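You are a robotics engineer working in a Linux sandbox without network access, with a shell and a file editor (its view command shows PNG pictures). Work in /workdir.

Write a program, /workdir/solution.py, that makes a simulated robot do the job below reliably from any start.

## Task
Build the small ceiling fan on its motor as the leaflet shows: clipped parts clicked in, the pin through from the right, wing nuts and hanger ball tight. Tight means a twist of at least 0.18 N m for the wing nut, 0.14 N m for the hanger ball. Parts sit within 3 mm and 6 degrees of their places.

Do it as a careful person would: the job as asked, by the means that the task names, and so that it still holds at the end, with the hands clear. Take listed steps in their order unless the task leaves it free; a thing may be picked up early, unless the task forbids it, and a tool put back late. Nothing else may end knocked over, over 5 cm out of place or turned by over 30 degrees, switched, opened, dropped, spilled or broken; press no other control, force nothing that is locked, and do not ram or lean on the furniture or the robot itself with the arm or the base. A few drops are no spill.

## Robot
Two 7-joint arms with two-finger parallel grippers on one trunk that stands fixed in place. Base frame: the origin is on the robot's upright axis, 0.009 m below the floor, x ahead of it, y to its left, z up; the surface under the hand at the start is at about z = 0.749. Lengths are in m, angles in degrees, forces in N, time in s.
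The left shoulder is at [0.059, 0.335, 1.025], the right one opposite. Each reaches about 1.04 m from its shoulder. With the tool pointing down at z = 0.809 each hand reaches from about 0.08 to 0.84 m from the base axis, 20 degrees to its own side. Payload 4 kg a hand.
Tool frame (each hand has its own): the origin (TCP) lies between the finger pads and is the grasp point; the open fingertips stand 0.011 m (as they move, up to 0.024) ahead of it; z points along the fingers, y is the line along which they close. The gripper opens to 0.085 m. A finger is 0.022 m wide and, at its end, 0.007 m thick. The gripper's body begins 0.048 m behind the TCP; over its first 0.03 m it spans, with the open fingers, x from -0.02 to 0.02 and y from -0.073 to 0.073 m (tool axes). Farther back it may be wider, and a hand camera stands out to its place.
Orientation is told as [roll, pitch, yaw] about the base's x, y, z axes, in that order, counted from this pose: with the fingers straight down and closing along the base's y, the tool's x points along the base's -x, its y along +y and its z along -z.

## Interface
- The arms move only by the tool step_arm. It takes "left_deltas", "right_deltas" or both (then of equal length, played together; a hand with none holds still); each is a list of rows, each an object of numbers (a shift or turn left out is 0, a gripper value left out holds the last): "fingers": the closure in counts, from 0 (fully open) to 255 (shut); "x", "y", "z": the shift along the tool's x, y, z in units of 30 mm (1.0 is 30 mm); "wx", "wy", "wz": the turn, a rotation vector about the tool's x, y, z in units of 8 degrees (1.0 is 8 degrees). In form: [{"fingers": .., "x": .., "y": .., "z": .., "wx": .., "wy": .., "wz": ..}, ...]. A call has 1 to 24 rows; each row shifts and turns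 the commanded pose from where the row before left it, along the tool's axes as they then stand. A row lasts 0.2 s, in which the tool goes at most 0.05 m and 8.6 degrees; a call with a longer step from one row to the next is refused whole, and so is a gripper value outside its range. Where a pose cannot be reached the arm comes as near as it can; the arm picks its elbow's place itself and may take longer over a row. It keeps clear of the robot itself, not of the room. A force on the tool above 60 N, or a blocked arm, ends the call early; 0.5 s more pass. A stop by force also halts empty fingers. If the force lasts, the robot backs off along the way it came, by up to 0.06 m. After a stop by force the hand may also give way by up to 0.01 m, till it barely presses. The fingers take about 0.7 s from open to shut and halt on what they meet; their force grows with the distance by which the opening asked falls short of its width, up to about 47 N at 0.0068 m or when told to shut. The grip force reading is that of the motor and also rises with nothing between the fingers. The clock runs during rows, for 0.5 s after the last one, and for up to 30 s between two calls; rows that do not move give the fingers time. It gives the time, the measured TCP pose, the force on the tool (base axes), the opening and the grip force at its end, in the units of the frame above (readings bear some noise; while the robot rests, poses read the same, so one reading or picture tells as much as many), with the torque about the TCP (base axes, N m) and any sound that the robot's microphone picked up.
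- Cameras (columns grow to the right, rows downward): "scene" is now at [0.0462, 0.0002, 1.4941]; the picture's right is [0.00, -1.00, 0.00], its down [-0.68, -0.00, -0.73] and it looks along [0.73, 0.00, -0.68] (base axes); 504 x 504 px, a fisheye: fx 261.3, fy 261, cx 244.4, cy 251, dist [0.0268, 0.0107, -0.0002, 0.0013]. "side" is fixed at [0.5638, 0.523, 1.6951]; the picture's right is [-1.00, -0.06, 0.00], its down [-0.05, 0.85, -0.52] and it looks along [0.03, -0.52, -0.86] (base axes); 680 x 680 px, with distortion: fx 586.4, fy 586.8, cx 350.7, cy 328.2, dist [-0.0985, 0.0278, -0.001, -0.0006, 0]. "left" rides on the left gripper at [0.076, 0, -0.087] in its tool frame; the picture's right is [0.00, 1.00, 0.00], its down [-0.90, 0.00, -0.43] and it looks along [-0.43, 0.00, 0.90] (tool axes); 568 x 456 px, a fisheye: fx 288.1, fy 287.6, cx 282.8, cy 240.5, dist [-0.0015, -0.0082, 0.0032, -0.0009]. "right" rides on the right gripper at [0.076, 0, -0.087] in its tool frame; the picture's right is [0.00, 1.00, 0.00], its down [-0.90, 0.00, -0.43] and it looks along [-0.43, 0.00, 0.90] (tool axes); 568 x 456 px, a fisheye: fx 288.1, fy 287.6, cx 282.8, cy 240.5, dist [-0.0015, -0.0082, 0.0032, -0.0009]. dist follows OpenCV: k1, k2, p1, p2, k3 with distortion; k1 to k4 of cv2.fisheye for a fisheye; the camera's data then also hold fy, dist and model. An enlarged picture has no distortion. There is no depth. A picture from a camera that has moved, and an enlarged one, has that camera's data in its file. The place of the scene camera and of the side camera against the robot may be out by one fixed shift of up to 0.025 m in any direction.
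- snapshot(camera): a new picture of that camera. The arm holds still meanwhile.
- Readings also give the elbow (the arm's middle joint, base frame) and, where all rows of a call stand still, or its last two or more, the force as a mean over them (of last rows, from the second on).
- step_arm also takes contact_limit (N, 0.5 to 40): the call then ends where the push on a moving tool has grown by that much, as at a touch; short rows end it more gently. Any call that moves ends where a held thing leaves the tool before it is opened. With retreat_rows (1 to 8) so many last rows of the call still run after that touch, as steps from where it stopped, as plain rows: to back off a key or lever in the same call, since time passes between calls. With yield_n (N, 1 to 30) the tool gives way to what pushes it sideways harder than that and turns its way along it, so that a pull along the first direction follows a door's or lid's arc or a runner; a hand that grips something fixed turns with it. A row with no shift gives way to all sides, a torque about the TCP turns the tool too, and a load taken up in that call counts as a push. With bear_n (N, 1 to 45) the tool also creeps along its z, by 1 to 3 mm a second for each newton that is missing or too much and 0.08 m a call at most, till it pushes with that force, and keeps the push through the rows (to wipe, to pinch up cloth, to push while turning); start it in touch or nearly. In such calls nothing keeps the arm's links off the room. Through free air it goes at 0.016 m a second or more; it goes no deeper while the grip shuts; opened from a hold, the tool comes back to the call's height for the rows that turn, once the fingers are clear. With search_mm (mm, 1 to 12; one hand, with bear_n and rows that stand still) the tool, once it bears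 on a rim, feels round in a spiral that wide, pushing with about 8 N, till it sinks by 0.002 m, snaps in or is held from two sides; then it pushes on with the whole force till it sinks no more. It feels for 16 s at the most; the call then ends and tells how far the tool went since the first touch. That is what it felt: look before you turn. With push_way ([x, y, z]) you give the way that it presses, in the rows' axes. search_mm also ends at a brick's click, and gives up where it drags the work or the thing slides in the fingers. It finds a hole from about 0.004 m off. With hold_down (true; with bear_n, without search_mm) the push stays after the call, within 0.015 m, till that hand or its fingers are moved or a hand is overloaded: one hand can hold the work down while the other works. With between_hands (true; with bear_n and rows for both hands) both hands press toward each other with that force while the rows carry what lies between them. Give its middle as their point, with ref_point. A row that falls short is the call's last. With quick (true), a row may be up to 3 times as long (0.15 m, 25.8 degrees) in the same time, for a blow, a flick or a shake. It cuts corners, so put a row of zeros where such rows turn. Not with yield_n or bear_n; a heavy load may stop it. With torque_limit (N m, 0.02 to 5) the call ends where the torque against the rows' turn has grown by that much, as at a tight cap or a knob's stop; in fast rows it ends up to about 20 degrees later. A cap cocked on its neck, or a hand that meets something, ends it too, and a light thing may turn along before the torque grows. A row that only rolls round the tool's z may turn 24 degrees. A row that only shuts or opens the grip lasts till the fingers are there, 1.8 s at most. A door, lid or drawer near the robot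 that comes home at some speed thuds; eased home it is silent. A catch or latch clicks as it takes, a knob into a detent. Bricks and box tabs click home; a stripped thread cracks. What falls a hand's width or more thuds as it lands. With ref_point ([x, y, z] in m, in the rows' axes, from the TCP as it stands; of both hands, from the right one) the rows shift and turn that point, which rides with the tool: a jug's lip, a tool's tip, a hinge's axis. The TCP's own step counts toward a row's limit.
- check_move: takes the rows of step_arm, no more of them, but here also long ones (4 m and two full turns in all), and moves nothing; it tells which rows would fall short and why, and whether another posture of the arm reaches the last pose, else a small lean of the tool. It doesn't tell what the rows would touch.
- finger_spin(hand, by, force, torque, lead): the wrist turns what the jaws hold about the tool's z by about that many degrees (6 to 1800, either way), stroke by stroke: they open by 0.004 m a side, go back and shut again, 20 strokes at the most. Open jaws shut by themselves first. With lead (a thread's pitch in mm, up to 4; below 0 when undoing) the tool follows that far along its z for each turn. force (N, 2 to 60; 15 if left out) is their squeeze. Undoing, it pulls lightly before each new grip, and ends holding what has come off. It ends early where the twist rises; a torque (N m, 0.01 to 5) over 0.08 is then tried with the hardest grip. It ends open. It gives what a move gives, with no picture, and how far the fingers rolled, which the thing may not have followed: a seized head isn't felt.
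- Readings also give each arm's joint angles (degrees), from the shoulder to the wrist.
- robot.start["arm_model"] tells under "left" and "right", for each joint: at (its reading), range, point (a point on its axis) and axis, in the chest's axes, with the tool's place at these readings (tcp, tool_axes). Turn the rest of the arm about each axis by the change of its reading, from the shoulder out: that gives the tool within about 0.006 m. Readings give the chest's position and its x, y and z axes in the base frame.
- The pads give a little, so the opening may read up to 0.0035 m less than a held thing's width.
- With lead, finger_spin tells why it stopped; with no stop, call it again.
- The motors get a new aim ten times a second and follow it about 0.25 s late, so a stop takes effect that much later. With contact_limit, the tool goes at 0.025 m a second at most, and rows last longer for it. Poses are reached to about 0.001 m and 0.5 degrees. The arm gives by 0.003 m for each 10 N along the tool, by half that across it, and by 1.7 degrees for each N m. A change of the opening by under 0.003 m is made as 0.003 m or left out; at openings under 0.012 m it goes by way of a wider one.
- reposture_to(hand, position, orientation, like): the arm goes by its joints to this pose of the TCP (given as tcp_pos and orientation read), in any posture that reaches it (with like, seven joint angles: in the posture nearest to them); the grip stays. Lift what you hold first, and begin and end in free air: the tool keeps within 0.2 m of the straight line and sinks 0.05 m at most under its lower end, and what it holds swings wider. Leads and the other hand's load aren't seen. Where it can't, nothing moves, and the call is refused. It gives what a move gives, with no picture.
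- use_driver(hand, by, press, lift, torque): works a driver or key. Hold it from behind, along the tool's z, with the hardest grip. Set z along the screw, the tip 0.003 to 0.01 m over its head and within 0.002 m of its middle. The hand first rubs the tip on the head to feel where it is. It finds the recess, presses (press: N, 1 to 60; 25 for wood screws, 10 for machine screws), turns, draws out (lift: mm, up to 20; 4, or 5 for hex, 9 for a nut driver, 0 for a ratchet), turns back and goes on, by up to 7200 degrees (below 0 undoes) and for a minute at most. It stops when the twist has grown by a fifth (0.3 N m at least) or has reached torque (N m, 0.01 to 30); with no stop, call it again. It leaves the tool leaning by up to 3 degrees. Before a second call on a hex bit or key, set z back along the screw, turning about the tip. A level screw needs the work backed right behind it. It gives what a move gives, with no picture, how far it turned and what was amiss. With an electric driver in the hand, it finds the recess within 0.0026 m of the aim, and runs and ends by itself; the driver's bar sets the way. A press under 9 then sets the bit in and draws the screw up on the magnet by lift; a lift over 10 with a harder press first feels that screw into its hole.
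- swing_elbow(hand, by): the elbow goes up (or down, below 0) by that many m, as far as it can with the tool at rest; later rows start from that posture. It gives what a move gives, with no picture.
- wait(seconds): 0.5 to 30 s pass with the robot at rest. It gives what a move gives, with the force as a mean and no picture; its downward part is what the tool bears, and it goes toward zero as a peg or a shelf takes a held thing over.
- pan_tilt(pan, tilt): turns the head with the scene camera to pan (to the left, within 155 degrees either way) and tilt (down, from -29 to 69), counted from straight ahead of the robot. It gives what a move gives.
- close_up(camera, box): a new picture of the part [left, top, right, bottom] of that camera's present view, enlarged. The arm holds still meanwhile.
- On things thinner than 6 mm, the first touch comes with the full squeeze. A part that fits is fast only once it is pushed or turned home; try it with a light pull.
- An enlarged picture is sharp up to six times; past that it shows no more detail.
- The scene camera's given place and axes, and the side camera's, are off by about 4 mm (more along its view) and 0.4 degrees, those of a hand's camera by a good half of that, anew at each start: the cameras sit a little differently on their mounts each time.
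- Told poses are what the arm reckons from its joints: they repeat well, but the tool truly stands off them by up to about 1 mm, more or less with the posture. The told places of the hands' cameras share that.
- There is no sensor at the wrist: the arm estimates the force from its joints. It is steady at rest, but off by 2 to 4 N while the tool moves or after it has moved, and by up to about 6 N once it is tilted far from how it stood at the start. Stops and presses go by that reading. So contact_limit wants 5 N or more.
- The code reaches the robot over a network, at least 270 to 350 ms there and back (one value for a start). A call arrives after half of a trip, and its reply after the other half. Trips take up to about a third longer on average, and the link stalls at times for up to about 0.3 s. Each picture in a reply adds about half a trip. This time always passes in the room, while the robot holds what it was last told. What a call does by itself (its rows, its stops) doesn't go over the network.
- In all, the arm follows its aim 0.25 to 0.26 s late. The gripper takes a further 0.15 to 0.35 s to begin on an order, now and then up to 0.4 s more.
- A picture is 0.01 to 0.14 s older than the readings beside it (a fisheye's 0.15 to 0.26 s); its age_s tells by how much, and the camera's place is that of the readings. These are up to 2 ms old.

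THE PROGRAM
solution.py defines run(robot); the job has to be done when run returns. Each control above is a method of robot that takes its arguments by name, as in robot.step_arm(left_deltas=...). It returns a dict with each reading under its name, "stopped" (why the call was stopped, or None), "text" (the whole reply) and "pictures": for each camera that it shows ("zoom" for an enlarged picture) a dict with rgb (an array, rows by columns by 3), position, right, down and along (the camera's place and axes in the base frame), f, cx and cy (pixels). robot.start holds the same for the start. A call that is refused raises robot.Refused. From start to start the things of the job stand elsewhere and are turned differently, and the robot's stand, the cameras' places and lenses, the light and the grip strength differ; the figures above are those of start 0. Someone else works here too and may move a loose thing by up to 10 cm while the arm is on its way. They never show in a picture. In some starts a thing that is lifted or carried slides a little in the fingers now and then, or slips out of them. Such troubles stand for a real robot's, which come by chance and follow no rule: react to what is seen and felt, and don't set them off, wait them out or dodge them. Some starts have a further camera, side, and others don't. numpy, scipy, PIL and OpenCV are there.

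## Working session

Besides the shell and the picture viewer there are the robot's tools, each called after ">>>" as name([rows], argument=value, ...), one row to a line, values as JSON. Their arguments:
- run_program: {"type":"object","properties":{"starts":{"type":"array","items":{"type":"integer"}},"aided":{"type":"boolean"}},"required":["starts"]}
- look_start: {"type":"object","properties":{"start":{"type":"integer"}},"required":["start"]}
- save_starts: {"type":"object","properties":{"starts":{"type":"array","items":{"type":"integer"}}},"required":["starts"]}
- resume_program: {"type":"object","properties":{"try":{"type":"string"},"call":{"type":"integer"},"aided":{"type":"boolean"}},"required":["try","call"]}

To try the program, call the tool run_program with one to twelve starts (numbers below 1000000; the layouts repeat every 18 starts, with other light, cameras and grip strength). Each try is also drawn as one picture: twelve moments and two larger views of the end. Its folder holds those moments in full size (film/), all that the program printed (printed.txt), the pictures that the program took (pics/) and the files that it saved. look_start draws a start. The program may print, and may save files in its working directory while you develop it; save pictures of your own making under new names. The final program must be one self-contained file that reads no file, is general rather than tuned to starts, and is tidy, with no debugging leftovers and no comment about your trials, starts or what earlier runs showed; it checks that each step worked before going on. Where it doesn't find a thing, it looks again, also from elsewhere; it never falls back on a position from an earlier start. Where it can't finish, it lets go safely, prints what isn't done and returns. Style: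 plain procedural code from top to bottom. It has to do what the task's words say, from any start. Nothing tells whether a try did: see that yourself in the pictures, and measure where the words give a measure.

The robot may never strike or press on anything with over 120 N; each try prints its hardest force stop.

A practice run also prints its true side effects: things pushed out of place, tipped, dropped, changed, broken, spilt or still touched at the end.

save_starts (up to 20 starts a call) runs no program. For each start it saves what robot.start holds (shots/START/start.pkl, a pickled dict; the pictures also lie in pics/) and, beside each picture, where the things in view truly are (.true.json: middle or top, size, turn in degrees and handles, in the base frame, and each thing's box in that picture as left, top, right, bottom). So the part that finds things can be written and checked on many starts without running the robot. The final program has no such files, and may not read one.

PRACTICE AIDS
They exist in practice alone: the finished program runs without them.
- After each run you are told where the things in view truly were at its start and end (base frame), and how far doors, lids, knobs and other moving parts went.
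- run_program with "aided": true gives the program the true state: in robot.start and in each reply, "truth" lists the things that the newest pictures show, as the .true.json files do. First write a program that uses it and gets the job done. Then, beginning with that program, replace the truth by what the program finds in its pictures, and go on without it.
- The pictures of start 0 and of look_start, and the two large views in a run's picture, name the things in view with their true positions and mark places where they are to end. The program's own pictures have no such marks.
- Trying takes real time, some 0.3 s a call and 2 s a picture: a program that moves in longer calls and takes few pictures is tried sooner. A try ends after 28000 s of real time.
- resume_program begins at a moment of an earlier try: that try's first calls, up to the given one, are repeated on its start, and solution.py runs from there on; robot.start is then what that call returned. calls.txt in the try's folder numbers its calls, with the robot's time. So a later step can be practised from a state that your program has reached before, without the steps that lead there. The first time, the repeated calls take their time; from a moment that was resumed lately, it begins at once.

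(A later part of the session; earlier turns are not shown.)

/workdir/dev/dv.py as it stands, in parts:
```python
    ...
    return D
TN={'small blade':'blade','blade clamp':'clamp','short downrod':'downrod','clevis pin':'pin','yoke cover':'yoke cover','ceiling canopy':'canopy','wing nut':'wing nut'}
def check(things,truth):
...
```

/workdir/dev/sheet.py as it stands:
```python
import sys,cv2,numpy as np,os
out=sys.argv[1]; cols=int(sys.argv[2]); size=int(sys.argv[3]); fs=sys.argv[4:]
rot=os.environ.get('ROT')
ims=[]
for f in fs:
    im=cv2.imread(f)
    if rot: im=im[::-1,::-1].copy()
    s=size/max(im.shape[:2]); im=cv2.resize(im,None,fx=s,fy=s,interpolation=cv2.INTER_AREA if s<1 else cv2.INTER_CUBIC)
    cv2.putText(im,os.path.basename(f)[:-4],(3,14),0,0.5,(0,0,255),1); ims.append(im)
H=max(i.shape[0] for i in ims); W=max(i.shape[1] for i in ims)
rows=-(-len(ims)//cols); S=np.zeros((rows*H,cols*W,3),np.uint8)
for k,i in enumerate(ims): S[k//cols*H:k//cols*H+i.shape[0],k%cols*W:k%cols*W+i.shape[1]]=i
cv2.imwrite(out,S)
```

```bash
cd /workdir && W=210 ./L 025_start1 | grep -v CHECKP | sed -n 1,200p | awk '$1<=304' | cut -c1-200
```

```text
25 t58 motor left [638.06 -28.06 799.66] [-0.16  0.06 -0.98] [-0.08  0.11  0.09]
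45 t104 motor right [637.69 -27.89 799.83] [-0.21 -0.93 -0.65] [0.05 0.09 0.04]
112 t215 stock 0 ((blade 1.18) (blade 1.17) (blade 1.16) (blade 1.02) (canopy 1.05) (yoke cover 0.87) (downrod 2.51) (clamp 1.08) (clamp 1.08) (clamp 1.08) (clamp 1.05) (hanger ball 0.99) (capacitor 0
121 t259 inspect terminal block False 1.12 0.73 [-0.08  0.75  0.74] low -0.37 tilt 90.04
125 t267 top terminal block 0.29 0.64
129 t275 top terminal block 0.04 0.70
129 t275 plan terminal block {hand:right cost:11.99 final:False seats:True width:26 take:([0. 0. 1.] 40.00) put:([0. 0. 1.] 40.00)}
135 t289 pick terminal block right lean 0.00 support 0.75 shift [-0.41 -0.25  0.02]
139 t295 feel None [-0.    0.67  0.5 ] [-0.8  0.   0.8] {}
140 t297 shut 26.00 26 46.0
143 t300 load terminal block 0.70 0.70 [-0.25 -0.14 -0.04] [-0.55 -0.1   0.11] w 26.00
149 t313 load terminal block 0.69 0.69 [-0.11  0.14 -0.07] [-0.07 -0.34 -0.03] w 26.00
150 t315 feel None [0.33 0.41 0.16] [0.  0.2 1.2] {}
154 t319 let go terminal block 0.81 (0.57 0.15) inf
155 t321 plan terminal block {hand:right cost:6.51 final:True seats:True width:26 take:([0. 0. 1.] 40.00) put:([0. 0. 1.] 40.00)}
160 t332 pick terminal block right lean 40.00 support 0.70 shift [-0.35 -1.3  -0.24]
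164 t337 feel None [-0.31 -0.29 -0.59] [-0.5  0.1 -0.2] {}
165 t339 shut 26.00 26 46.3
168 t342 load terminal block 0.61 0.61 [-0.   -0.2   0.19] [ 0.12  0.27 -0.12] w 26.00
173 t352 load terminal block 0.66 0.66 [0.1  0.03 0.08] [ 0.02 -0.56  0.04] w 26.00
173 t352 motor 0.60 [-0.24  0.11  0.07]
177 t358 feel None [ 0.31 -0.22  3.06] [-2.   2.   2.3] {}
182 t363 load terminal block 0.63 0.63 [0.04 0.09 0.03] [ 0.08 -0.14  0.06] w 26.00
182 t363 motor 0.60 [0.04 0.   0.14]
185 t367 feel None [-0.57  0.31  2.05] [-2.6 -0.6  4.7] {}
189 t372 let go terminal block 0.72 (0.44 0.58) 3.56
190 t374 easiest right 0.03 0.00
198 t391 feel None [-0.13  0.14  1.22] [-1.3 -0.1  2.1] {}
199 t392 press None [609.3 -25.7 843.8] [-3.  -1.2  9.5] [ 0.24 -0.29  0.05] w0.0 {}
200 t393 press None [609.3 -25.7 843.7] [-1.6 -1.4 13.8] [ 0.2  -0.22  0.04] w0.0 {}
201 t394 SOUND heard snap
201 t394 press None [609.1 -26.  842.5] [-1.3 -1.3 19.9] [ 0.22 -0.08  0.12] w0.0 {heard:snap}
212 t412 inspect terminal block True 0.55 0.55 [0.1  0.15 0.03] low 52.98 tilt 0.23
212 t412 FITTED terminal block [0.12 0.18 0.03] 0.23 failures 0
221 t431 inspect capacitor False 0.82 0.42 [-0.31  0.15 -0.23] low -0.70 tilt 89.32
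225 t439 top capacitor 0.02 0.19
229 t445 top capacitor 0.25 0.42
229 t445 plan capacitor {hand:right cost:11.08 final:False seats:True width:26 take:([0. 0. 1.] 40.00) put:([0. 0. 1.] 40.00)}
234 t455 pick capacitor right lean 10.00 support 0.45 shift [-0.3   0.09 -0.02]
238 t461 feel None [-0.34  0.52 -0.49] [-0.6 -0.7  0.5] {}
239 t462 shut 26.00 26 45.6
242 t465 load capacitor 0.60 0.60 [-0.13  0.2  -0.01] [-0.    0.09 -0.07] w 26.00
247 t476 load capacitor 0.56 0.56 [-0.03  0.09 -0.03] [ 0.07 -0.13 -0.1 ] w 26.00
248 t478 feel None [-0.03 -0.06 -0.14] [-0.9  0.1 -0.2] {}
252 t482 let go capacitor 0.53 (0.20 0.27) inf
253 t484 plan capacitor {hand:right cost:5.22 final:True seats:True width:26 take:([0. 0. 1.] 40.00) put:([0. 0. 1.] 40.00)}
258 t494 pick capacitor right lean 40.00 support 0.62 shift [-0.38  0.07 -0.17]
260 t498 feel None [ 0.56  0.08 -0.29] [-0.4  0.1  0.7] {}
261 t500 shut 26.00 26 46.2
264 t502 load capacitor 0.59 0.59 [0.08 0.4  0.31] [ 0.18  0.95 -0.17] w 26.00
269 t512 load capacitor 0.34 0.53 [ 1.23 -0.01  8.8 ] [-0.   15.43 -0.03] w 26.00
269 t512 motor 0.59 [-0.    0.07  0.18]
273 t518 feel None [-0.32  0.01  0.83] [-0.2  0.6 -0.1] {}
277 t523 let go capacitor 0.38 (0.34 0.34) 2.62
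278 t525 easiest right 0.03 0.00
285 t535 feel None [ 0.28 -0.49 -0.23] [-1.  -1.   0.3] {}
286 t536 press None [667.3 -30.4 841.9] [-1.2 -1.   2.3] [ 0.31 -0.4   0.24] w0.0 {}
287 t538 press None [667.2 -30.4 841.9] [-3.4 -2.1  8.1] [ 0.27 -0.39  0.24] w0.0 {}
288 t539 press None [667.1 -30.4 841.8] [-4.5 -2.3 13.6] [ 0.19 -0.39  0.23] w0.0 {}
289 t540 press None [666.9 -30.5 841.7] [-2.7 -0.7 17.9] [ 0.12 -0.43  0.3 ] w0.0 {}
290 t541 press None [666.9 -30.5 841.6] [-5.9 -2.2 24.6] [ 0.06 -0.39  0.31] w0.0 {}
291 t542 press None [666.7 -30.7 841.6] [-1.7 -1.7 29.8] [ 0.12 -0.4   0.3 ] w0.0 {}
292 t543 press None [666.7 -30.7 841.5] [-4.9 -3.3 36.4] [ 0.07 -0.39  0.29] w0.0 {}
293 t544 press None [666.5 -30.8 841.4] [-4.1 -1.5 42.3] [ 0.06 -0.54  0.26] w0.0 {}
294 t546 STOPPED step_arm row 1 (right hand): the arm was blocked
294 t546 press row 1 (right hand): the arm was blocked [667.3 -30.6 841.2] [-1.3 -0.2  1.3] [ 0.13 -0.48  0.1 ] w0.0 {}
295 t547 FAILED advance (capacitor) the capacitor has not clicked
304 t562 inspect capacitor True 0.19 0.20 [ 0.18  2.64 -2.39] low 52.91 tilt 1.40
304 t562 FAILED advance (capacitor) the capacitor is not where it was
```

```bash
cd /workdir && W=210 ./L 025_start7 | grep -v CHECKP | sed -n 1,200p | awk '$1<=240' | cut -c1-200
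```

```text
25 t56 motor left [666.82 -83.21 802.77] [1.61 0.63 4.18] [ 0.04 -0.1   0.27]
45 t101 motor right [666.62 -82.87 802.35] [-3.05 -1.68 -0.47] [ 0.13  0.12 -0.07]
110 t199 stock 0 ((blade 1.25) (blade 1.24) (blade 1.22) (blade 1.21) (canopy 1.13) (yoke cover 1.06) (downrod 2.52) (clamp 1.19) (clamp 1.18) (clamp 1.18) (clamp 1.15) (hanger ball 1.07) (capacitor 1
119 t243 inspect terminal block False 0.93 0.55 [0.98 2.65 1.88] low -0.30 tilt 90.12
123 t249 top terminal block 0.30 0.56
127 t255 top terminal block 0.01 0.65
127 t255 plan terminal block {hand:right cost:6.03 final:True seats:True width:26 take:([0. 0. 1.] 40.00) put:([0. 0. 1.] 40.00)}
129 t261 short (27.87 78.88) [  62.2   76.6   99.6   98.1   90.8 -109.  -175.1] (390.52 81.02 36.03 -42.78)
134 t279 pick terminal block right lean 40.00 support 0.80 shift [-0.33 -0.08  0.07]
138 t284 feel None [0.07 0.45 0.5 ] [ 0.  -2.   2.5] {}
139 t286 shut 26.00 26 42.3
142 t289 load terminal block 0.61 0.61 [-0.2   0.22 -0.  ] [0.5  0.53 0.04] w 26.00
147 t298 load terminal block 0.65 0.65 [ 0.1  -0.11  0.1 ] [-0.1  -1.16 -0.21] w 26.00
147 t298 motor 0.59 [ 0.11  0.01 -0.3 ]
151 t303 feel None [-0.48 -0.1   2.21] [-2.2 -1.3  6.9] {}
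155 t307 let go terminal block 0.73 (0.55 1.00) 3.07
156 t309 easiest right 0.03 0.00
163 t320 feel None [-0.47  0.49  1.01] [ 0.6 -0.5  4.2] {}
164 t321 press None [637.9 -80.6 846.5] [-2.7 -1.3 11.2] [ 0.24 -0.09  0.09] w0.0 {}
165 t322 press None [637.8 -80.5 846.3] [-3.5 -2.  17.5] [ 0.17 -0.06  0.09] w0.0 {}
166 t323 press None [637.5 -80.6 846.2] [-2.3 -1.2 22.8] [ 0.16 -0.1   0.1 ] w0.0 {}
167 t324 SOUND heard snap
167 t324 press None [637.4 -81.  845.1] [-2.7 -1.4 28. ] [0.23 0.01 0.12] w0.0 {heard:snap}
178 t340 inspect terminal block True 0.59 0.59 [-0.18  0.18 -0.07] low 52.88 tilt 0.24
178 t340 FITTED terminal block [-0.18  0.21 -0.06] 0.24 failures 0
187 t353 inspect capacitor False 0.91 0.55 [ 0.36 -0.3  -0.84] low -0.92 tilt 89.71
191 t358 top capacitor 0.01 0.65
195 t365 top capacitor 0.26 0.49
195 t365 plan capacitor {hand:right cost:5.94 final:True seats:True width:26 take:([0. 0. 1.] 40.00) put:([0. 0. 1.] 40.00)}
201 t377 pick capacitor right lean 40.00 support 0.66 shift [-0.14  0.64 -0.1 ]
203 t381 feel None [-0.2  -0.35  0.1 ] [-1.3 -0.7  1.6] {}
204 t382 shut 26.00 26 42.5
207 t385 load capacitor 0.59 0.59 [-0.15  0.18 -0.01] [0.74 0.88 0.09] w 26.00
212 t396 load capacitor 0.39 0.52 [-2.51 -0.03 -2.92] [  0.02 -12.97  -0.18] w 26.00
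212 t396 motor 0.66 [ 0.25 -0.23 -0.24]
214 t400 feel TOUCH [-0.01  0.35  5.23] [-2.2 -2.1  2.3] {}
219 t405 load capacitor 0.57 0.58 [ 0.19 -0.02 -0.06] [-0.04  1.22 -0.08] w 26.00
219 t405 motor 0.64 [ 0.03 -0.07 -0.29]
223 t410 feel None [0.71 0.26 5.19] [-2.8 -1.6  7.6] {}
224 t428 search None [666.  -81.8 824.2] [-0.8 -1.7  9.6] [0.23 0.05 0.05] w26.0 {the right tool went since the first touch:(-0.01 0.00 -0.01)}
225 t429 SOUND heard thud
228 t432 let go capacitor 0.27 (1.67 1.07) inf
235 t444 short (125.99 76.51) [  -2.8   75.1 -103.3   47.5  -97.6  -99.2  175.4] (696.13 63.76 98.71 119.75)
239 t458 inspect capacitor False -0.12 0.09 [ 1.22 -0.2  -1.03] low 52.82 tilt 2.42
239 t458 FAILED advance (capacitor) the capacitor is not where it was
```

```bash
cd /workdir && python3 dev/sheet.py my/a.png 5 380 runs/025_start1/k{0264,0269,0277,0304}* runs/025_start7/k{0207,0212,0219,0228,0239_insa}*; W=210 ./L 025_start3 | grep -v CHECKP | awk '$1>=195 && $1<=380' | cut -c1-200
```

```text
196 t378 top capacitor 0.02 0.59
201 t389 top capacitor 0.28 0.62
201 t389 plan capacitor {hand:left cost:7.73 final:True seats:True width:26 take:([0. 0. 1.] 40.00) put:([0. 0. 1.] 40.00)}
210 t413 pick capacitor left lean 40.00 support 0.55 shift [-0.98  0.19 -0.25]
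212 t416 feel None [ 0.34 -0.34  0.02] [-0.5  1.9 -0.3] {}
213 t418 shut 25.90 26 50.2
216 t421 load capacitor 0.53 0.53 [-0.17 -0.24  0.11] [-0.73  0.76 -0.29] w 25.90
221 t431 load capacitor 0.27 0.39 [ 1.2   0.02 -6.36] [ 0.02 -6.42  0.11] w 25.90
221 t431 motor 0.56 [0.3  0.34 0.21]
225 t437 feel TOUCH [ 0.31 -0.31  9.91] [-3.1  2.5  0.7] {}
230 t443 load capacitor 0.34 0.40 [-0.76  0.01 -0.06] [-0.   -1.86  0.08] w 25.90
230 t443 motor 0.55 [0.23 0.29 0.25]
234 t449 feel TOUCH [ 0.47 -0.58  9.33] [-3.   1.6  0.6] {}
235 t459 STOPPED step_arm row 6 (left hand): it sank and bears again, or is held from two sides
235 t459 search row 6 (left hand): it sank and bears again, or is held from two sides [ 665.2 -146.   825.4] [-2.3  2.2  0.8] [-0.47 -0.21 -0.12] w25.9 {the left tool went since the first touch:(-0.00
236 t460 FAILED advance (capacitor) the capacitor does not go on
241 t469 load capacitor 0.27 0.46 [ 0.64 -0.02  5.73] [-0.1   9.42  0.  ] w 25.90
242 t472 feel None [-0.82 -1.33  0.49] [0.9 3.6 1.5] {}
246 t476 let go capacitor 0.49 (1.41 0.40) inf
256 t494 inspect capacitor False 0.85 0.47 [ 1.96 -0.24  1.09] low 0.22 tilt 90.27
260 t500 top capacitor 0.27 0.58
264 t506 top capacitor 0.02 0.34
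264 t506 plan capacitor {hand:left cost:7.69 final:True seats:True width:26 take:([0. 0. 1.] 40.00) put:([0. 0. 1.] 40.00)}
270 t519 pick capacitor left lean 40.00 support 0.29 shift [-1.75  0.99 -0.11]
274 t525 feel None [0.2  0.22 0.02] [1.1 1.9 2.4] {}
275 t526 shut 25.90 26 49.5
278 t529 load capacitor 0.47 0.47 [ 0.84 -0.16  0.7 ] [-0.48  1.63 -0.13] w 25.90
283 t540 load capacitor 0.22 0.40 [ 1.29 -0.02 -5.25] [-0.02 -3.54 -0.04] w 25.90
283 t540 motor 0.57 [-0.04 -0.26  0.34]
287 t546 feel TOUCH [0.5  0.06 9.85] [-0.3  1.6  0.2] {}
292 t551 load capacitor 0.20 0.37 [ 0.1  -0.03 -1.79] [-0.07 -2.16 -0.03] w 25.90
292 t551 motor 0.50 [ 0.1  -0.19  0.23]
293 t553 short (4.38 0.22) [ 75.7  68.3  49.1  77.9   9.2  10.3 -69.6] (585.08 90.13 36.89 121.03)
293 t553 FAILED advance (capacitor) the arm fell short
298 t563 load capacitor 0.30 0.49 [-2.83 -0.08  9.15] [-0.24  4.79 -0.06] w 25.90
299 t566 feel None [-0.01 -0.09  0.06] [-2.1  2.3  1.3] {}
303 t570 let go capacitor 0.62 (1.68 0.55) inf
314 t590 inspect capacitor False 0.77 0.39 [1.3  0.15 1.61] low 0.07 tilt 89.84
318 t596 top capacitor 0.26 0.58
322 t603 top capacitor 0.02 0.33
322 t603 plan capacitor {hand:left cost:8.18 final:True seats:True width:26 take:([0. 0. 1.] 40.00) put:([0. 0. 1.] 40.00)}
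327 t611 pick capacitor left lean 50.00 support 0.44 shift [ 0.51  0.22 -0.05]
329 t615 feel None [-0.49 -0.15 -0.1 ] [0.1 3.1 2.1] {}
330 t616 shut 25.90 26 49.6
333 t619 load capacitor 0.38 0.38 [-0.05 -0.17 -0.01] [-0.02  0.33 -0.11] w 25.90
338 t630 load capacitor 0.31 0.37 [ 3.98  0.01 -5.6 ] [ 0.18  9.8  -0.15] w 25.90
338 t630 motor 0.57 [-0.95 -1.5  -0.58]
342 t636 feel None [ 1.12 -1.1   5.06] [-3.3  3.3  3.8] {}
347 t641 load capacitor 0.44 0.44 [0.24 0.01 0.21] [0.02 0.34 0.01] w 25.90
347 t641 motor 0.52 [-0.96 -1.41 -1.07]
350 t646 feel TOUCH [0.38 0.02 5.33] [-1.1  2.4  2.2] {}
351 t658 STOPPED step_arm row 6 (left hand): it sank and bears again, or is held from two sides
351 t658 search row 6 (left hand): it sank and bears again, or is held from two sides [ 666.3 -147.6  826.6] [ 0.   1.6 -0.1] [-0.39 -0.03 -0.06] w25.9 {the left tool went since the first touch:(-0.01
355 t663 let go capacitor 0.64 (0.39 0.36) inf
356 t665 plan capacitor {hand:right cost:1.34 final:True seats:True width:26 take:([0. 0. 1.] 40.00) put:([0. 0. 1.] 40.00)}
365 t688 pick capacitor right lean 10.58 support 0.23 shift [ 1.03  0.19 -0.01]
367 t692 feel None [-0.39 -0.25 -1.69] [0.6 1.  0. ] {}
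368 t693 shut 25.90 26 49.9
371 t696 load capacitor 0.19 0.45 [ 4.71 -0.04  4.17] [-0.22  0.15  0.08] w 25.90
376 t703 load capacitor 0.31 0.43 [-11.68   0.03   6.78] [  0.08 -15.86   0.16] w 25.90
376 t703 motor 0.60 [-0.18 -0.84 -0.3 ]
380 t709 feel None [-0.55 -0.58 -0.47] [-1.2  0.3  0. ] {}
```

View /workdir/my/a.png

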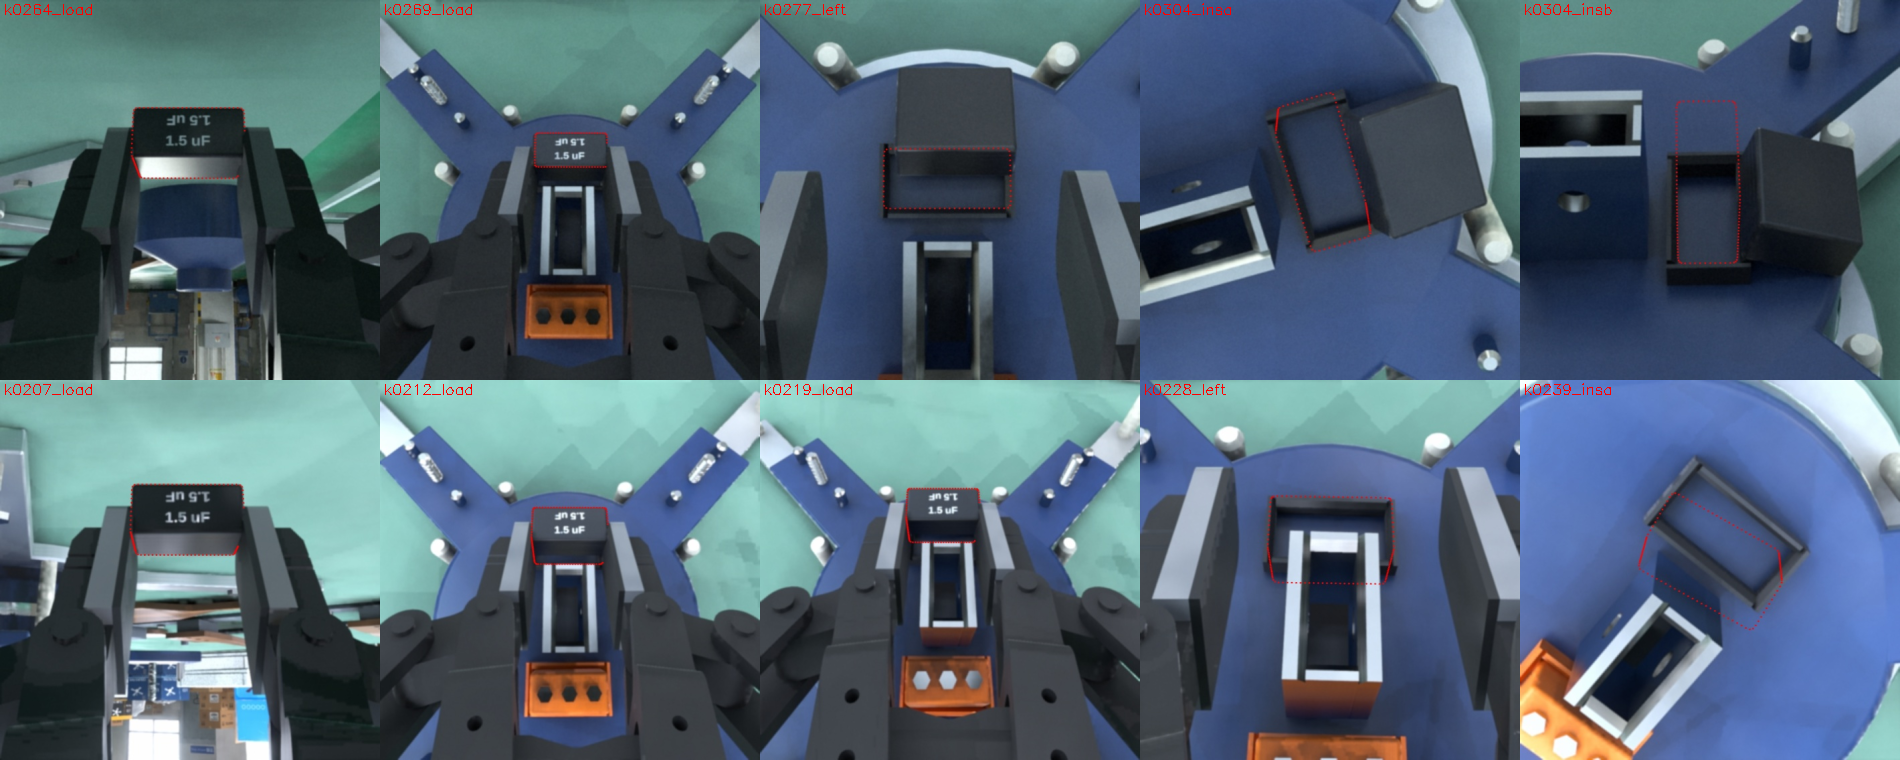

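```bash
cd /workdir && sed -n 125,131p runs/025_start7/calls.txt | cut -c1-250; ls runs/025_start7/pics | wc -l; du -sh runs/025*; df -h /workdir | tail -1; for s in 1 7; do grep -E "inspect capacitor" runs/025_start$s/log.txt | cut -c1-110 | tail -12;  grep -oE "^[0-9]+ t[0-9]+ stock|\(capacitor [0-9.]+\)" runs/025_start$s/log.txt | tr '\n' ' '; done; python3 dev/sheet.py my/a.png 6 300 $(ls runs/025_start1/k*insa* | sed -n '5,13p') $(ls runs/025_start7/k*insa* | sed -n '5,13p')
```

```text
125 253.4 s step_arm
126 254.8 s wait
127 255.2 s close_up
128 260.1 s step_arm
129 261.1 s step_arm
130 274.3 s reposture_to
131 276.1 s step_arm
576
128M	runs/025_start1
183M	runs/025_start3
108M	runs/025_start7
/dev/vda        252G  3.2G   78G   4% /
304 t562 inspect capacitor True 0.19 0.20 [ 0.18  2.64 -2.39] low 52.91 tilt 1.40
380 t718 inspect capacitor False 0.46 0.17 [ 0.25 -7.79 -1.65] low -3.81 tilt 90.64
456 t875 inspect capacitor False 0.46 0.13 [-2.21 -1.98 -1.36] low -1.98 tilt 88.84
531 t1029 inspect capacitor False 0.46 0.13 [-1.98  1.32 -1.12] low -4.54 tilt 89.00
804 t1566 inspect capacitor False -0.49 0.01 [-1.   -0.53 -0.11] low -6.01 tilt 96.71
880 t1721 inspect capacitor False -0.50 0.00 [ 0.35 -0.06  0.12] low -4.63 tilt 79.60
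1089 t2114 inspect capacitor False 0.61 0.06 [-4.63 -7.69  0.17] low -0.26 tilt 89.39
1165 t2277 inspect capacitor False 0.47 0.35 [-4.05 -0.72  0.02] low -0.56 tilt 85.61
1182 t2319 inspect capacitor False 0.56 0.28 [ 1.92 -2.76 -0.57] low -0.96 tilt 92.63
1200 t2359 inspect capacitor False 0.61 0.27 [-0.77 -3.08  1.16] low 0.32 tilt 88.06
1284 t2541 inspect capacitor False -0.50 0.00 [-0.12  0.19  0.02] low -0.11 tilt 93.11
1428 t2823 inspect capacitor False -0.49 0.01 [-0.64 -1.1  -0.35] low -3.95 tilt 96.87
112 t215 stock (capacitor 0.95) 371 t674 stock (capacitor 0.60) 447 t832 stock (capacitor 0.67) 522 t982 stock (capacitor 0.56) 599 t1146 stock 664 t1284 stock 729 t1402 stock 795 t1521 stock (capacitor 0.59) 871 t1675 stock (capacitor 0.63) 948 t1837 stock 1015 t1980 stock 1080 t2093 stock (capacitor 0.59) 1156 t2232 stock (capacitor 0.62) 1275 t2495 stock (capacitor 0.58) 1352 t2659 stock 1419 t2802 stock (capacitor 0.63) 381 t711 inspect capacitor True 0.12 0.15 [-1.03 -0.4  -1.29] low 54.76 tilt 0.48
456 t856 inspect capacitor False 0.45 0.09 [-2.39  4.49 -1.77] low -1.89 tilt 91.71
531 t1000 inspect capacitor False 0.48 0.48 [-2.6   4.   -1.55] low -2.18 tilt 95.37
679 t1272 inspect capacitor False 0.16 0.53 [-9.01 -1.12 -1.79] low -1.46 tilt 0.29
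692 t1300 inspect capacitor False 0.18 0.52 [2.19 0.12 0.26] low -1.52 tilt 178.12
705 t1330 inspect capacitor False 0.19 0.50 [-0.44 -0.08 -0.31] low -1.82 tilt 178.18
718 t1358 inspect capacitor False 0.17 0.27 [ 0.68 -1.92 -0.07] low -1.58 tilt 0.25
995 t1871 inspect capacitor False 0.45 0.13 [ 3.9  -1.85 -0.92] low 6.76 tilt 88.43
1070 t2016 inspect capacitor False 0.52 0.18 [ 1.4   3.75 -2.13] low -2.01 tilt 90.68
1145 t2163 inspect capacitor False 0.50 0.30 [ 1.4   5.2  -2.43] low -3.25 tilt 94.42
1227 t2324 inspect capacitor False 0.58 0.17 [-10.96   1.37  -3.08] low -1.65 tilt 90.71
1302 t2472 inspect capacitor False 0.57 0.19 [ 2.92 10.2  -1.88] low -1.62 tilt 90.92
110 t199 stock (capacitor 1.01) 306 t565 stock (capacitor 0.93) 447 t818 stock (capacitor 0.71) 522 t962 stock (capacitor 0.77) 605 t1121 stock 670 t1254 stock (capacitor 0.55) 789 t1486 stock 854 t1615 stock 919 t1720 stock 986 t1829 stock (capacitor 0.65) 1061 t1972 stock (capacitor 0.64) 1136 t2119 stock (capacitor 0.56) 1218 t2282 stock (capacitor 0.57) 1293 t2431 stock (capacitor 0.60) 
```

View /workdir/my/a.png

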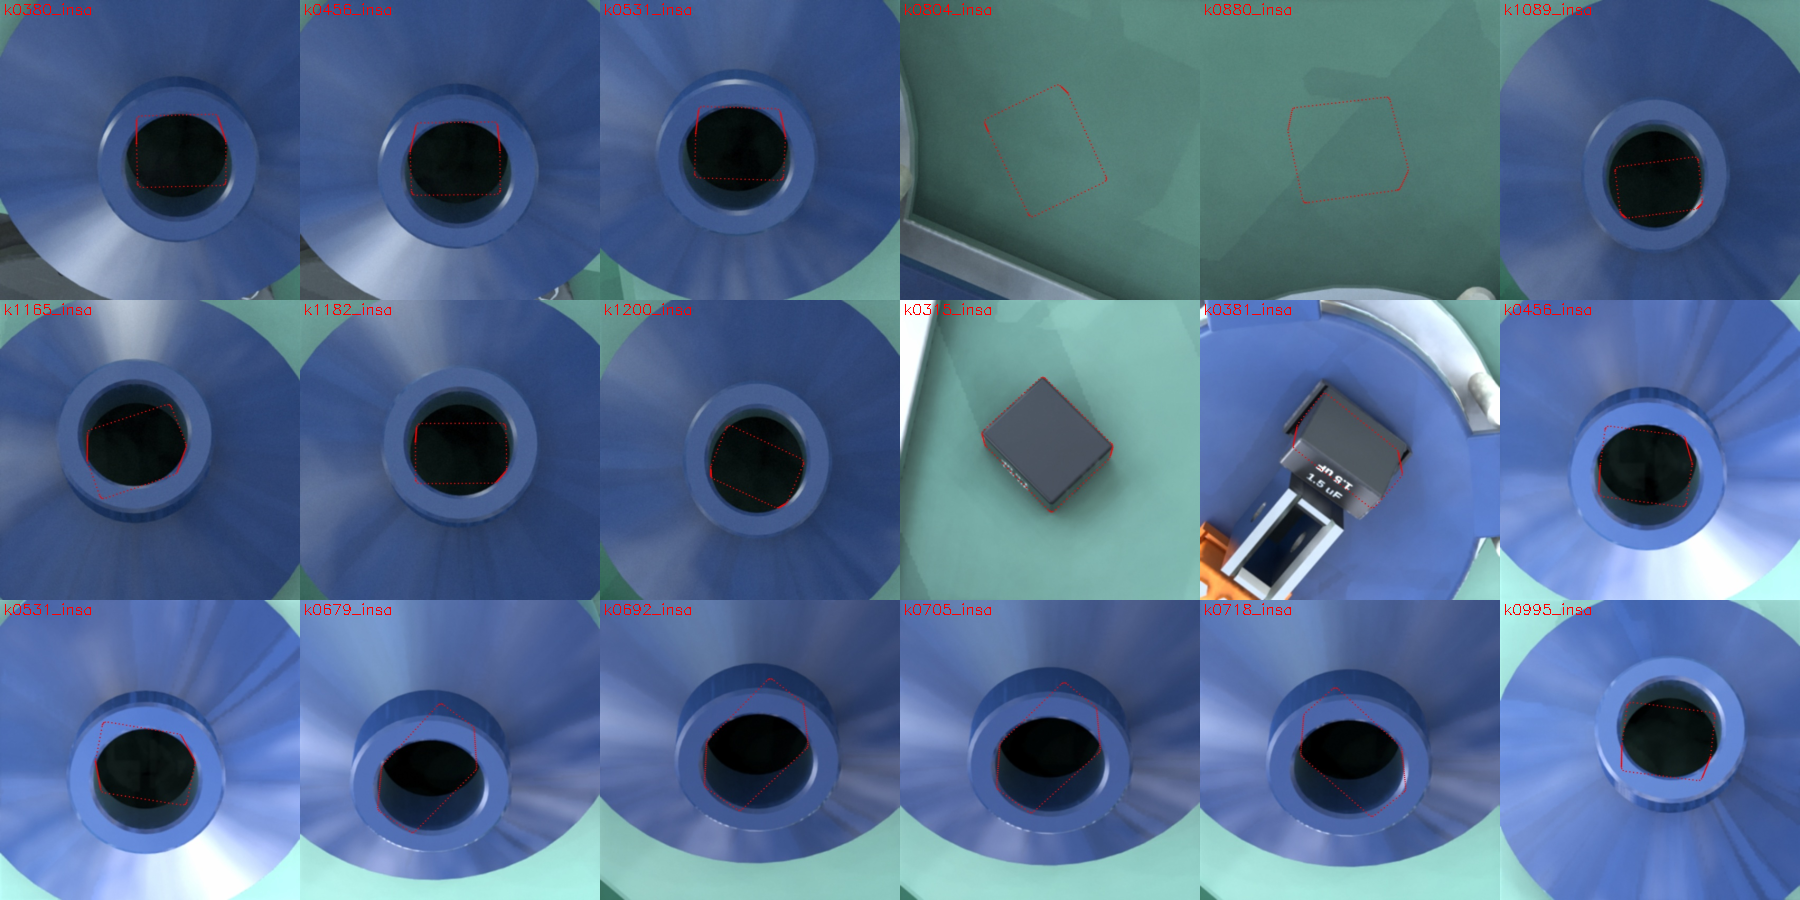

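```bash
cd /workdir && W=210 ./L 025_start3 | grep -v CHECKP | awk '$1>=690' | grep -E "nut|short|confirm|shut|TORQ" | grep -v "stock\|FAILED" | sed 's/wing nut//; s/take:.*//' | cut -c1-150 | head -120
```

```text
707 t1260 inspect  False 0.83 0.47 [0.29 0.05 0.26] low 0.48 tilt 90.42
707 t1260    err insb  [ 0.13 -0.47  0.74] tilt 90/90
707 t1260 plan  {hand:right cost:8.77 final:False seats:True width:31 
712 t1270 pick  right lean 0.00 support 0.51 shift [ 0.21 -0.05 -0.03]
712 t1270    err pick  [ 0.33 -0.49  0.69] tilt 91/90
717 t1277 shut 31.10 31 49.7
720 t1280 load  0.47 0.47 [0.24 0.26 0.09] [-0.    0.88  1.17] w 31.10
720 t1280    err load  [ 0.72 -0.92 -0.34] tilt 91/90
725 t1289 load  0.41 0.41 [-0.02  0.05 -0.02] [-0.01 -0.01  0.08] w 31.10
725 t1289    err load  [ 0.11 -0.69 -0.37] tilt 90/89
730 t1296 let go  0.18 (0.94 0.41) inf
730 t1296    err!!! left  [-0.86  2.62  1.54] tilt 90/117
740 t1313 inspect  False 0.46 0.18 [ 0.8  -2.91 -3.8 ] low -3.25 tilt 92.92
740 t1313    err insb  [-0.06 -0.29 -2.26] tilt 93/117
814 t1446 inspect  False 0.66 0.47 [ 0.34  0.22 -0.41] low 0.05 tilt 118.09
814 t1446    err insb  [ 0.52 -0.53  0.44] tilt 118/117
814 t1446 plan  {hand:right cost:12.84 final:False seats:True width:31 
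819 t1455 pick  right lean 1.91 support 0.59 shift [ 0.07 -0.2  -0.03]
819 t1455    err pick  [ 0.57 -0.74  0.4 ] tilt 118/117
822 t1461 shut 31.10 31 50.2
825 t1464 load  0.42 0.42 [-0.17 -0.14 -0.12] [ 0.57  1.87 -0.69] w 31.10
825 t1464    err load  [ 0.72 -0.59 -0.13] tilt 116/117
831 t1477 load  0.33 0.39 [-1.58  0.14  1.85] [ -0.22 -10.49   0.33] w 31.10
831 t1477    err!!! load  [ 0.55 -1.7  -4.27] tilt 100/90
836 t1484 let go  0.12 (0.50 0.92) inf
836 t1484    err!!! left  [ 4.87 -6.82  2.01] tilt 90/117
846 t1501 inspect  False 0.31 0.18 [-5.47  7.68 -0.25] low 0.62 tilt 91.24
846 t1501    err insb  [-0.6   0.86  1.77] tilt 91/117
920 t1631 inspect  False 0.48 0.21 [ 0.73 -0.83 -1.49] low -4.92 tilt 78.42
920 t1631    err insb  [-0.37 -0.52 -2.  ] tilt 78/117
994 t1767 inspect  False 0.44 0.29 [ 0.46 -0.7   0.28] low 0.34 tilt 111.38
994 t1767    err insb  [ 0.05 -0.03  0.71] tilt 111/117
994 t1767 plan  {hand:right cost:13.59 final:False seats:True width:31 
999 t1774 pick  right lean 1.38 support 0.45 shift [-0.14 -0.28 -0.04]
999 t1774    err pick  [-0.11 -0.34  0.64] tilt 112/117
1004 t1782 shut 31.10 31 49.9
1007 t1785 load  0.39 0.39 [ 0.26 -0.01  0.34] [ 0.27 -2.28 -0.2 ] w 31.10
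1007 t1785    err load  [-0.58 -0.28 -0.82] tilt 114/116
1012 t1792 load  0.28 0.39 [-3.28  0.05  1.38] [ 0.04 -8.8  -0.07] w 31.10
1012 t1792    err!!! load  [ 1.55 -0.93 -3.69] tilt 99/93
1017 t1799 let go  0.10 (1.14 0.68) inf
1017 t1799    err!!! left  [ 5.72 -0.91  1.21] tilt 90/117
1027 t1816 inspect  False 0.45 0.18 [-6.74  0.42 -0.86] low -0.65 tilt 92.35
1027 t1816    err insb  [-1.02 -0.5   0.35] tilt 92/117
1103 t1963 inspect  False 0.62 0.46 [0.14 0.06 0.42] low 0.35 tilt 117.09
1103 t1963    err insb  [ 0.29 -0.39  0.56] tilt 117/117
1103 t1963 plan  {hand:right cost:16.80 final:False seats:True width:31 
1108 t1972 pick  right lean 7.09 support 0.52 shift [-0.33 -0.24 -0.05]
1108 t1972    err pick  [-0.04 -0.67  0.48] tilt 117/117
1113 t1980 shut 31.10 31 50.2
1116 t1982 load  0.45 0.45 [-0.   -0.02  0.19] [ 0.04  2.28 -0.5 ] w 31.10
1116 t1982    err load  [-0.53 -0.43  0.5 ] tilt 115/116
1121 t1989 load  0.35 0.45 [-0.27 -0.01 -1.67] [  0.01 -16.7   -0.12] w 31.10
1121 t1989    err load  [ 0.56 -0.91 -0.35] tilt 107/91
1126 t1996 let go  0.08 (0.50 0.10) inf
1126 t1996    err!!! left  [ 9.33 -4.62  5.21] tilt 90/117
1136 t2012 inspect  False 0.40 0.19 [-10.61   5.48  -3.79] low 0.07 tilt 89.90
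1136 t2012    err insb  [-1.28  0.85  1.42] tilt 90/117
1211 t2154 inspect  False 0.45 0.38 [ 1.13 -0.42  1.96] low 0.09 tilt 114.50
1211 t2154    err insb  [0.29 0.15 0.3 ] tilt 114/117
1211 t2154 plan  {hand:right cost:14.40 final:False seats:True width:31 
1216 t2162 pick  right lean 5.50 support 0.38 shift [ 0.42 -0.2  -0.03]
1216 t2162    err pick  [ 0.72 -0.06  0.25] tilt 115/117
1221 t2170 shut 31.10 31 49.9
1224 t2172 load  0.42 0.42 [-0.33 -0.06 -0.4 ] [0.11 1.54 0.55] w 31.10
1224 t2172    err load  [ 0.54 -0.16 -0.53] tilt 116/116
1229 t2182 load  0.46 0.46 [ 0.24 -0.03  0.08] [0.01 0.34 0.16] w 31.10
1229 t2182    err load  [ 1.07 -0.88  0.04] tilt 91/90
1234 t2189 let go  0.27 (2.15 0.20) inf
1234 t2189    err left  [ 0.39 -0.32  0.43] tilt 90/90
1245 t2209 inspect  False 0.50 0.30 [0.14 0.81 0.05] low 0.05 tilt 89.27
1245 t2209    err insb  [0.53 0.49 0.48] tilt 89/90
1245 t2209 plan  {hand:left cost:7.02 final:True seats:True width:31 
1254 t2233 pick  left lean 50.00 support 0.31 shift [ 0.5  -0.95 -0.01]
1254 t2233    err pick  [ 0.93 -0.43  0.45] tilt 89/90
1259 t2241 shut 12.90 31 49.2
1271 t2263 inspect  False -0.50 0.00 [ 0.16 -0.12 -0.02] low 0.02 tilt 89.37
1271 t2263    err!!! insb  [ 3.09 35.45  0.43] tilt 89/90
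1345 t2403 inspect  False 0.69 0.39 [0.08 0.26 0.31] low -0.82 tilt 89.40
1345 t2403    err insb  [ 0.23 -0.37 -0.4 ] tilt 89/90
1345 t2403 plan  {hand:right cost:13.44 final:False seats:True width:31 
1350 t2414 pick  right lean 0.00 support 0.46 shift [-0.11 -0.07  0.02]
1350 t2414    err pick  [ 0.1 -0.4 -0.4] tilt 90/90
1355 t2421 shut 13.30 31 50.2
1433 t2566 inspect  False 0.57 0.35 [-0.61  0.3  -2.35] low -1.67 tilt 90.69
1433 t2566    err insb  [ 0.41  0.78 -1.44] tilt 91/90
1433 t2566 plan  {hand:left cost:12.08 final:False seats:True width:31 
1439 t2579 pick  left lean 0.00 support 0.38 shift [-0.7  -0.33  0.04]
1439 t2579    err pick  [-0.43  0.44 -1.39] tilt 91/90
1443 t2586 shut 15.20 31 49.1
1454 t2604 inspect  False 0.66 0.33 [ 8.77 -7.77  2.35] low 0.82 tilt 91.17
1454 t2604    err insb  [0.33 0.67 0.96] tilt 91/90
1454 t2604 plan  {hand:left cost:17.26 final:False seats:False width:25 
1459 t2618 pick  left lean 0.00 support 0.30 shift [-1.95 -0.39 -0.05]
1459 t2618    err pick  [-1.8   0.35  0.93] tilt 91/90
1464 t2626 shut 9.60 25 49.9
1467 t2628 load  0.10 0.14 [-5.67 -0.01 -1.49] [ 0.01 -8.23 -0.01] w 9.60
1467 t2628    err!!! load  [0.86 5.3  0.69] tilt 91/104
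1473 t2641 load  0.12 0.12 [-0.02  0.02 -0.01] [ 0.01 -0.02  0.03] w 9.60
1473 t2641    err!!! load  [ 0.42 -5.47  1.14] tilt 90/101
1478 t2648 let go  0.07 (0.45 0.73) inf
1478 t2648    err!!! left  [-0.65 -7.86  2.24] tilt 90/117
1488 t2665 inspect  False 0.43 0.23 [ 2.53 10.27 -0.92] low -0.08 tilt 89.52
1488 t2665    err!!! insb  [1.88 2.41 1.32] tilt 90/117
1625 t2903 inspect  False 0.51 0.40 [-0.05  0.06  0.87] low -0.13 tilt 0.26
1625 t2903    err insb  [ 0.01  0.6  -0.81] tilt 0/0
1625 t2903 plan  {hand:right cost:2.16 final:True seats:True width:31 
1630 t2915 pick  right lean 20.00 support 0.47 shift [ 0.26 -0.63 -0.01]
1630 t2915    err pick  [ 0.29 -0.04 -0.82] tilt 0/0
1633 t2920 shut 31.10 31 49.8
1636 t2923 load  0.47 0.47 [-0.    0.08  0.1 ] [-0.17  0.27 -0.03] w 31.10
1636 t2923    err load  [ 0.04 -0.9   0.19] tilt 0/0
1641 t2932 load  0.51 0.51 [-0.11 -0.13 -0.06] [-0.24  0.4  -0.01] w 31.10
1641 t2932    err load  [ 0.15 -0.72 -0.89] tilt 1/0
1649 t2941 let go  0.54 (0.34 0.33) 4.81
1649 t2941    err left  [ 0.64 -0.99 -0.01] tilt 0/0
1703 t3090 STOPPED step_arm row 6 (right hand): TORQUE
1703 t3090 stroke 12 row 6 (right hand): TORQUE [ 719.6 -211.5  846. ] [0.9 0.3 1.5] [-0.19  0.19  0.75] w12.6 {}
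1705 t3095 STOPPED step_arm row 8 (right hand): TORQUE
1705 t3095 confirm row 8 (right hand): TORQUE [ 719.6 -211.8  845.9] [ 0.4 -0.1  0.6] [-0.01  0.35  0.65] w14.1 {}
```

```bash
cd /workdir && python3 dev/sheet.py my/a.png 6 320 runs/025_start3/k{0707,0712,0720,0725,0730,0814,1229,1234,1245,1254,1345,1350,1433,1439,1454,1459,1467,1473}*;  W=210 ./L 025_start3 | grep -v CHECKP | awk '$1>=1649' | grep -v "stock\|   err\|feel None\|stroke [1-9] None" | sed 's/wing nut//; s/take:.*//' | cut -c1-150 | head -90
```

```text
1649 t2941 let go  0.54 (0.34 0.33) 4.81
1650 t2943 easiest right 0.05 0.00
1656 t2956 stroke 0 None [ 719.8 -211.7  850.6] [0.2 0.8 0.8] [-0.23  0.36  0.3 ] w12.9 {}
1694 t3067 stroke 10 None [ 719.6 -212.   847.1] [-0.4  0.2 -0.5] [-0.1   0.14  0.22] w13.3 {}
1699 t3080 stroke 11 None [ 719.5 -212.4  846.6] [ 0.7 -0.2  0.7] [-0.08  0.09  0.18] w13.3 {}
1703 t3090 STOPPED step_arm row 6 (right hand): TORQUE
1703 t3090 stroke 12 row 6 (right hand): TORQUE [ 719.6 -211.5  846. ] [0.9 0.3 1.5] [-0.19  0.19  0.75] w12.6 {}
1705 t3095 STOPPED step_arm row 8 (right hand): TORQUE
1705 t3095 confirm row 8 (right hand): TORQUE [ 719.6 -211.8  845.9] [ 0.4 -0.1  0.6] [-0.01  0.35  0.65] w14.1 {}
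1706 t3096 STOPPED step_arm row 1 (right hand): the held thing left the tool
1717 t3113 inspect  True 0.50 0.50 [-1.09 -0.47  0.09] low 63.84 tilt 1.30
1717 t3113 FITTED  [-0.    0.99  0.1 ] 1.30 failures 10
1726 t3129 inspect  False 0.69 0.43 [-0.37 -0.12  1.4 ] low 0.31 tilt 1.76
1726 t3129 plan  {hand:right cost:1.70 final:True seats:True width:31 
1731 t3138 pick  right lean 10.00 support 0.44 shift [ 0.08  0.09 -0.02]
1735 t3145 shut 31.10 31 49.9
1738 t3147 load  0.48 0.48 [ 0.07 -0.23  0.13] [0.82 0.19 0.15] w 31.10
1743 t3156 load  0.56 0.56 [0.12 0.02 0.09] [ 0.22 -0.67  0.08] w 31.10
1743 t3156 motor 0.71 [-0.31  0.1   0.21]
1751 t3165 let go  0.54 (0.26 0.37) 5.24
1752 t3167 easiest right 0.01 0.00
1758 t3180 stroke 0 None [ 597.3 -200.3  852.2] [-0.7  1.3  1.3] [-0.25  0.19  0.26] w12.9 {}
1794 t3284 stroke 10 None [ 597.2 -199.3  847.6] [-0.9  0.1 -0.5] [-0.17  0.2   0.17] w12.9 {}
1798 t3295 stroke 11 None [ 597.2 -199.4  847. ] [0.  1.7 1. ] [-0.17  0.16  0.21] w4.1 {}
1801 t3303 feel TOUCH [-0.25  0.16  5.88] [-0.3  0.7  1.6] {}
1801 t3303 FAILED advance () the wing nut is not yet tight
1810 t3318 inspect  True 0.50 0.50 [-0.99  0.62 -0.13] low 64.15 tilt 0.48
1810 t3318 easiest right 0.11 0.00
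1816 t3331 STOPPED step_arm row 4 (right hand): TORQUE
1816 t3331 stroke 0 row 4 (right hand): TORQUE [ 597.6 -198.9  845.8] [-0.1  2.  -0.1] [-0.28  0.08  0.28] w12.6 {}
1818 t3335 STOPPED step_arm row 8 (right hand): TORQUE
1818 t3335 confirm row 8 (right hand): TORQUE [ 597.2 -199.   844.8] [0.4 2.1 0.6] [-0.07  0.13  0.72] w15.2 {}
1819 t3337 STOPPED step_arm row 1 (right hand): the held thing left the tool
1830 t3353 inspect  True 0.44 0.44 [-0.81  0.83  0.13] low 63.88 tilt 1.32
1830 t3353 FITTED  [ 1.08 -0.3   0.14] 1.32 failures 1
1839 t3369 inspect  False 0.84 0.48 [ 0.11 -0.3  -0.29] low -0.67 tilt 89.55
1839 t3369 plan  {hand:right cost:4.67 final:True seats:True width:31 
1844 t3380 pick  right lean 40.00 support 0.33 shift [0.14 0.66 0.1 ]
1849 t3388 shut 31.10 31 49.6
1852 t3391 load  0.46 0.46 [-0.28 -0.34 -0.36] [-0.14 -1.21  0.3 ] w 31.10
1858 t3404 load  0.61 0.61 [0.29 0.14 0.19] [ 0.08 -0.08  0.32] w 31.10
1858 t3404 motor 0.55 [0.19 0.36 0.01]
1866 t3414 let go  0.59 (0.46 0.48) 5.37
1867 t3416 easiest right 0.02 0.00
1874 t3428 stroke 0 None [609.7 -78.  851.7] [-0.4  0.5 -0.2] [-0.1   0.17  0.25] w13.3 {}
1915 t3541 stroke 10 None [610.  -77.2 847. ] [-1.  -0.7  0.3] [-0.04  0.25  0.14] w13.3 {}
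1918 t3551 stroke 11 None [609.8 -77.8 845.9] [-0.4  1.4 -1.1] [-0.05  0.06  0.28] w11.8 {}
1921 t3562 stroke 12 None [610.1 -78.2 846.4] [-0.9 -0.6  3. ] [-0.2   0.09  0.38] w12.6 {}
1924 t3569 STOPPED step_arm row 3 (right hand): TORQUE
1924 t3569 stroke 13 row 3 (right hand): TORQUE [607.3 -75.  844.7] [-1.9  2.5 -0.2] [-0.06  0.17  0.36] w12.6 {}
1925 t3571 STOPPED step_arm row 1 (right hand): the held thing left the tool
1926 t3573 STOPPED step_arm row 6 (right hand): TORQUE
1926 t3573 confirm row 6 (right hand): TORQUE [608.4 -76.2 844.5] [ 0.4  3.8 -0.1] [-0.12  0.16  0.5 ] w14.1 {}
1927 t3574 STOPPED step_arm row 1 (right hand): the held thing left the tool
1938 t3592 inspect  True 0.52 0.56 [ 0.14 -0.41 -0.15] low 63.66 tilt 0.76
1938 t3592 FITTED  [ 0.06  0.54 -0.15] 0.76 failures 0
1945 t3606 short (6.84 0.40) [-8.8 83.8  2.6 24.  -4.8 17.1  2.3] (722.19 -0.00 18.52 -0.00)
1945 t3606 FAILED advance () the arm fell short
1947 t3609 short (7.45 0.56) [-9.  83.2  1.8 23.4 -4.8 17.6  3.4] (722.19 -0.00 18.52 -0.00)
1947 t3609 FAILED advance () the arm fell short
1949 t3613 short (13.73 0.87) [-9.  84.2  1.9 23.7 -4.7 17.6  3.2] (722.19 -0.00 18.52 -0.00)
1949 t3613 FAILED advance () the arm fell short
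1951 t3616 short (7.52 0.64) [-9.1 83.   1.6 24.  -4.7 17.1  3.4] (722.19 -0.00 18.52 -0.00)
1951 t3616 FAILED advance () the arm fell short
2019 t3743 short (7.90 0.58) [ -3.7  88.3  55.7  20.6 -75.4  26.9  22.1] (726.69 -0.00 20.88 -0.00)
2019 t3743 FAILED advance () the arm fell short
2021 t3746 short (7.99 0.75) [ -3.5  87.2  54.2  21.2 -74.1  26.1  22.6] (726.69 -0.00 20.88 -0.00)
2021 t3746 FAILED advance () the arm fell short
2023 t3749 short (11.55 0.53) [ -4.1  87.   53.7  19.9 -72.7  27.1  21.6] (726.69 -0.00 20.88 -0.00)
2023 t3749 FAILED advance () the arm fell short
2025 t3753 short (5.51 0.08) [ -3.   87.9  55.5  22.1 -76.9  26.1  24.1] (726.69 -0.00 20.88 -0.00)
2025 t3753 FAILED advance () the arm fell short
2165 t4010 short (9.19 7.40) [  12.8   75.8   92.5   57.7   96.9 -117.3 -175.2] (676.11 -10.85 91.36 32.73)
2165 t4010 FAILED advance () the arm fell short
2171 t4023 short (9.61 7.78) [  11.6   75.5   90.6   55.8   97.9 -117.5 -175.2] (676.11 -10.85 91.36 32.73)
2171 t4023 FAILED advance () the arm fell short
2179 t4037 inspect  False 0.45 0.28 [ 0.52 -0.23 -0.48] low 0.89 tilt 110.84
2179 t4037 plan  {hand:left cost:13.75 final:False seats:True width:31 
2184 t4048 pick  left lean 0.84 support 0.20 shift [-0.6  -2.65 -0.04]
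2184 t4048 FAILED advance () the wing nut has moved
2187 t4058 short (13.94 22.69) [  56.3  107.9  136.1  103.5   95.4 -105.  -175.3] (461.89 53.39 53.78 129.19)
2196 t4079 inspect  False 0.22 0.33 [ 0.13  2.3  -1.42] low -0.70 tilt 113.98
2196 t4079 plan  {hand:left cost:14.85 final:False seats:False width:31 
2201 t4090 pick  left lean 30.00 support 0.24 shift [ 0.19 -1.72 -0.01]
2204 t4096 shut 31.10 31 49.6
2207 t4098 load  0.33 0.33 [ 0.66 -0.49  0.1 ] [-0.79  1.8   0.51] w 31.10
2213 t4112 load  0.34 0.34 [0.37 0.04 0.2 ] [-0.09  0.4  -0.1 ] w 31.10
2218 t4118 let go  0.10 (0.35 0.60) inf
2228 t4138 inspect  False 0.27 0.19 [ 1.22 -2.43 -2.09] low -2.51 tilt 94.00
2228 t4138 FAILED advance () the wing nut is not where it was
```

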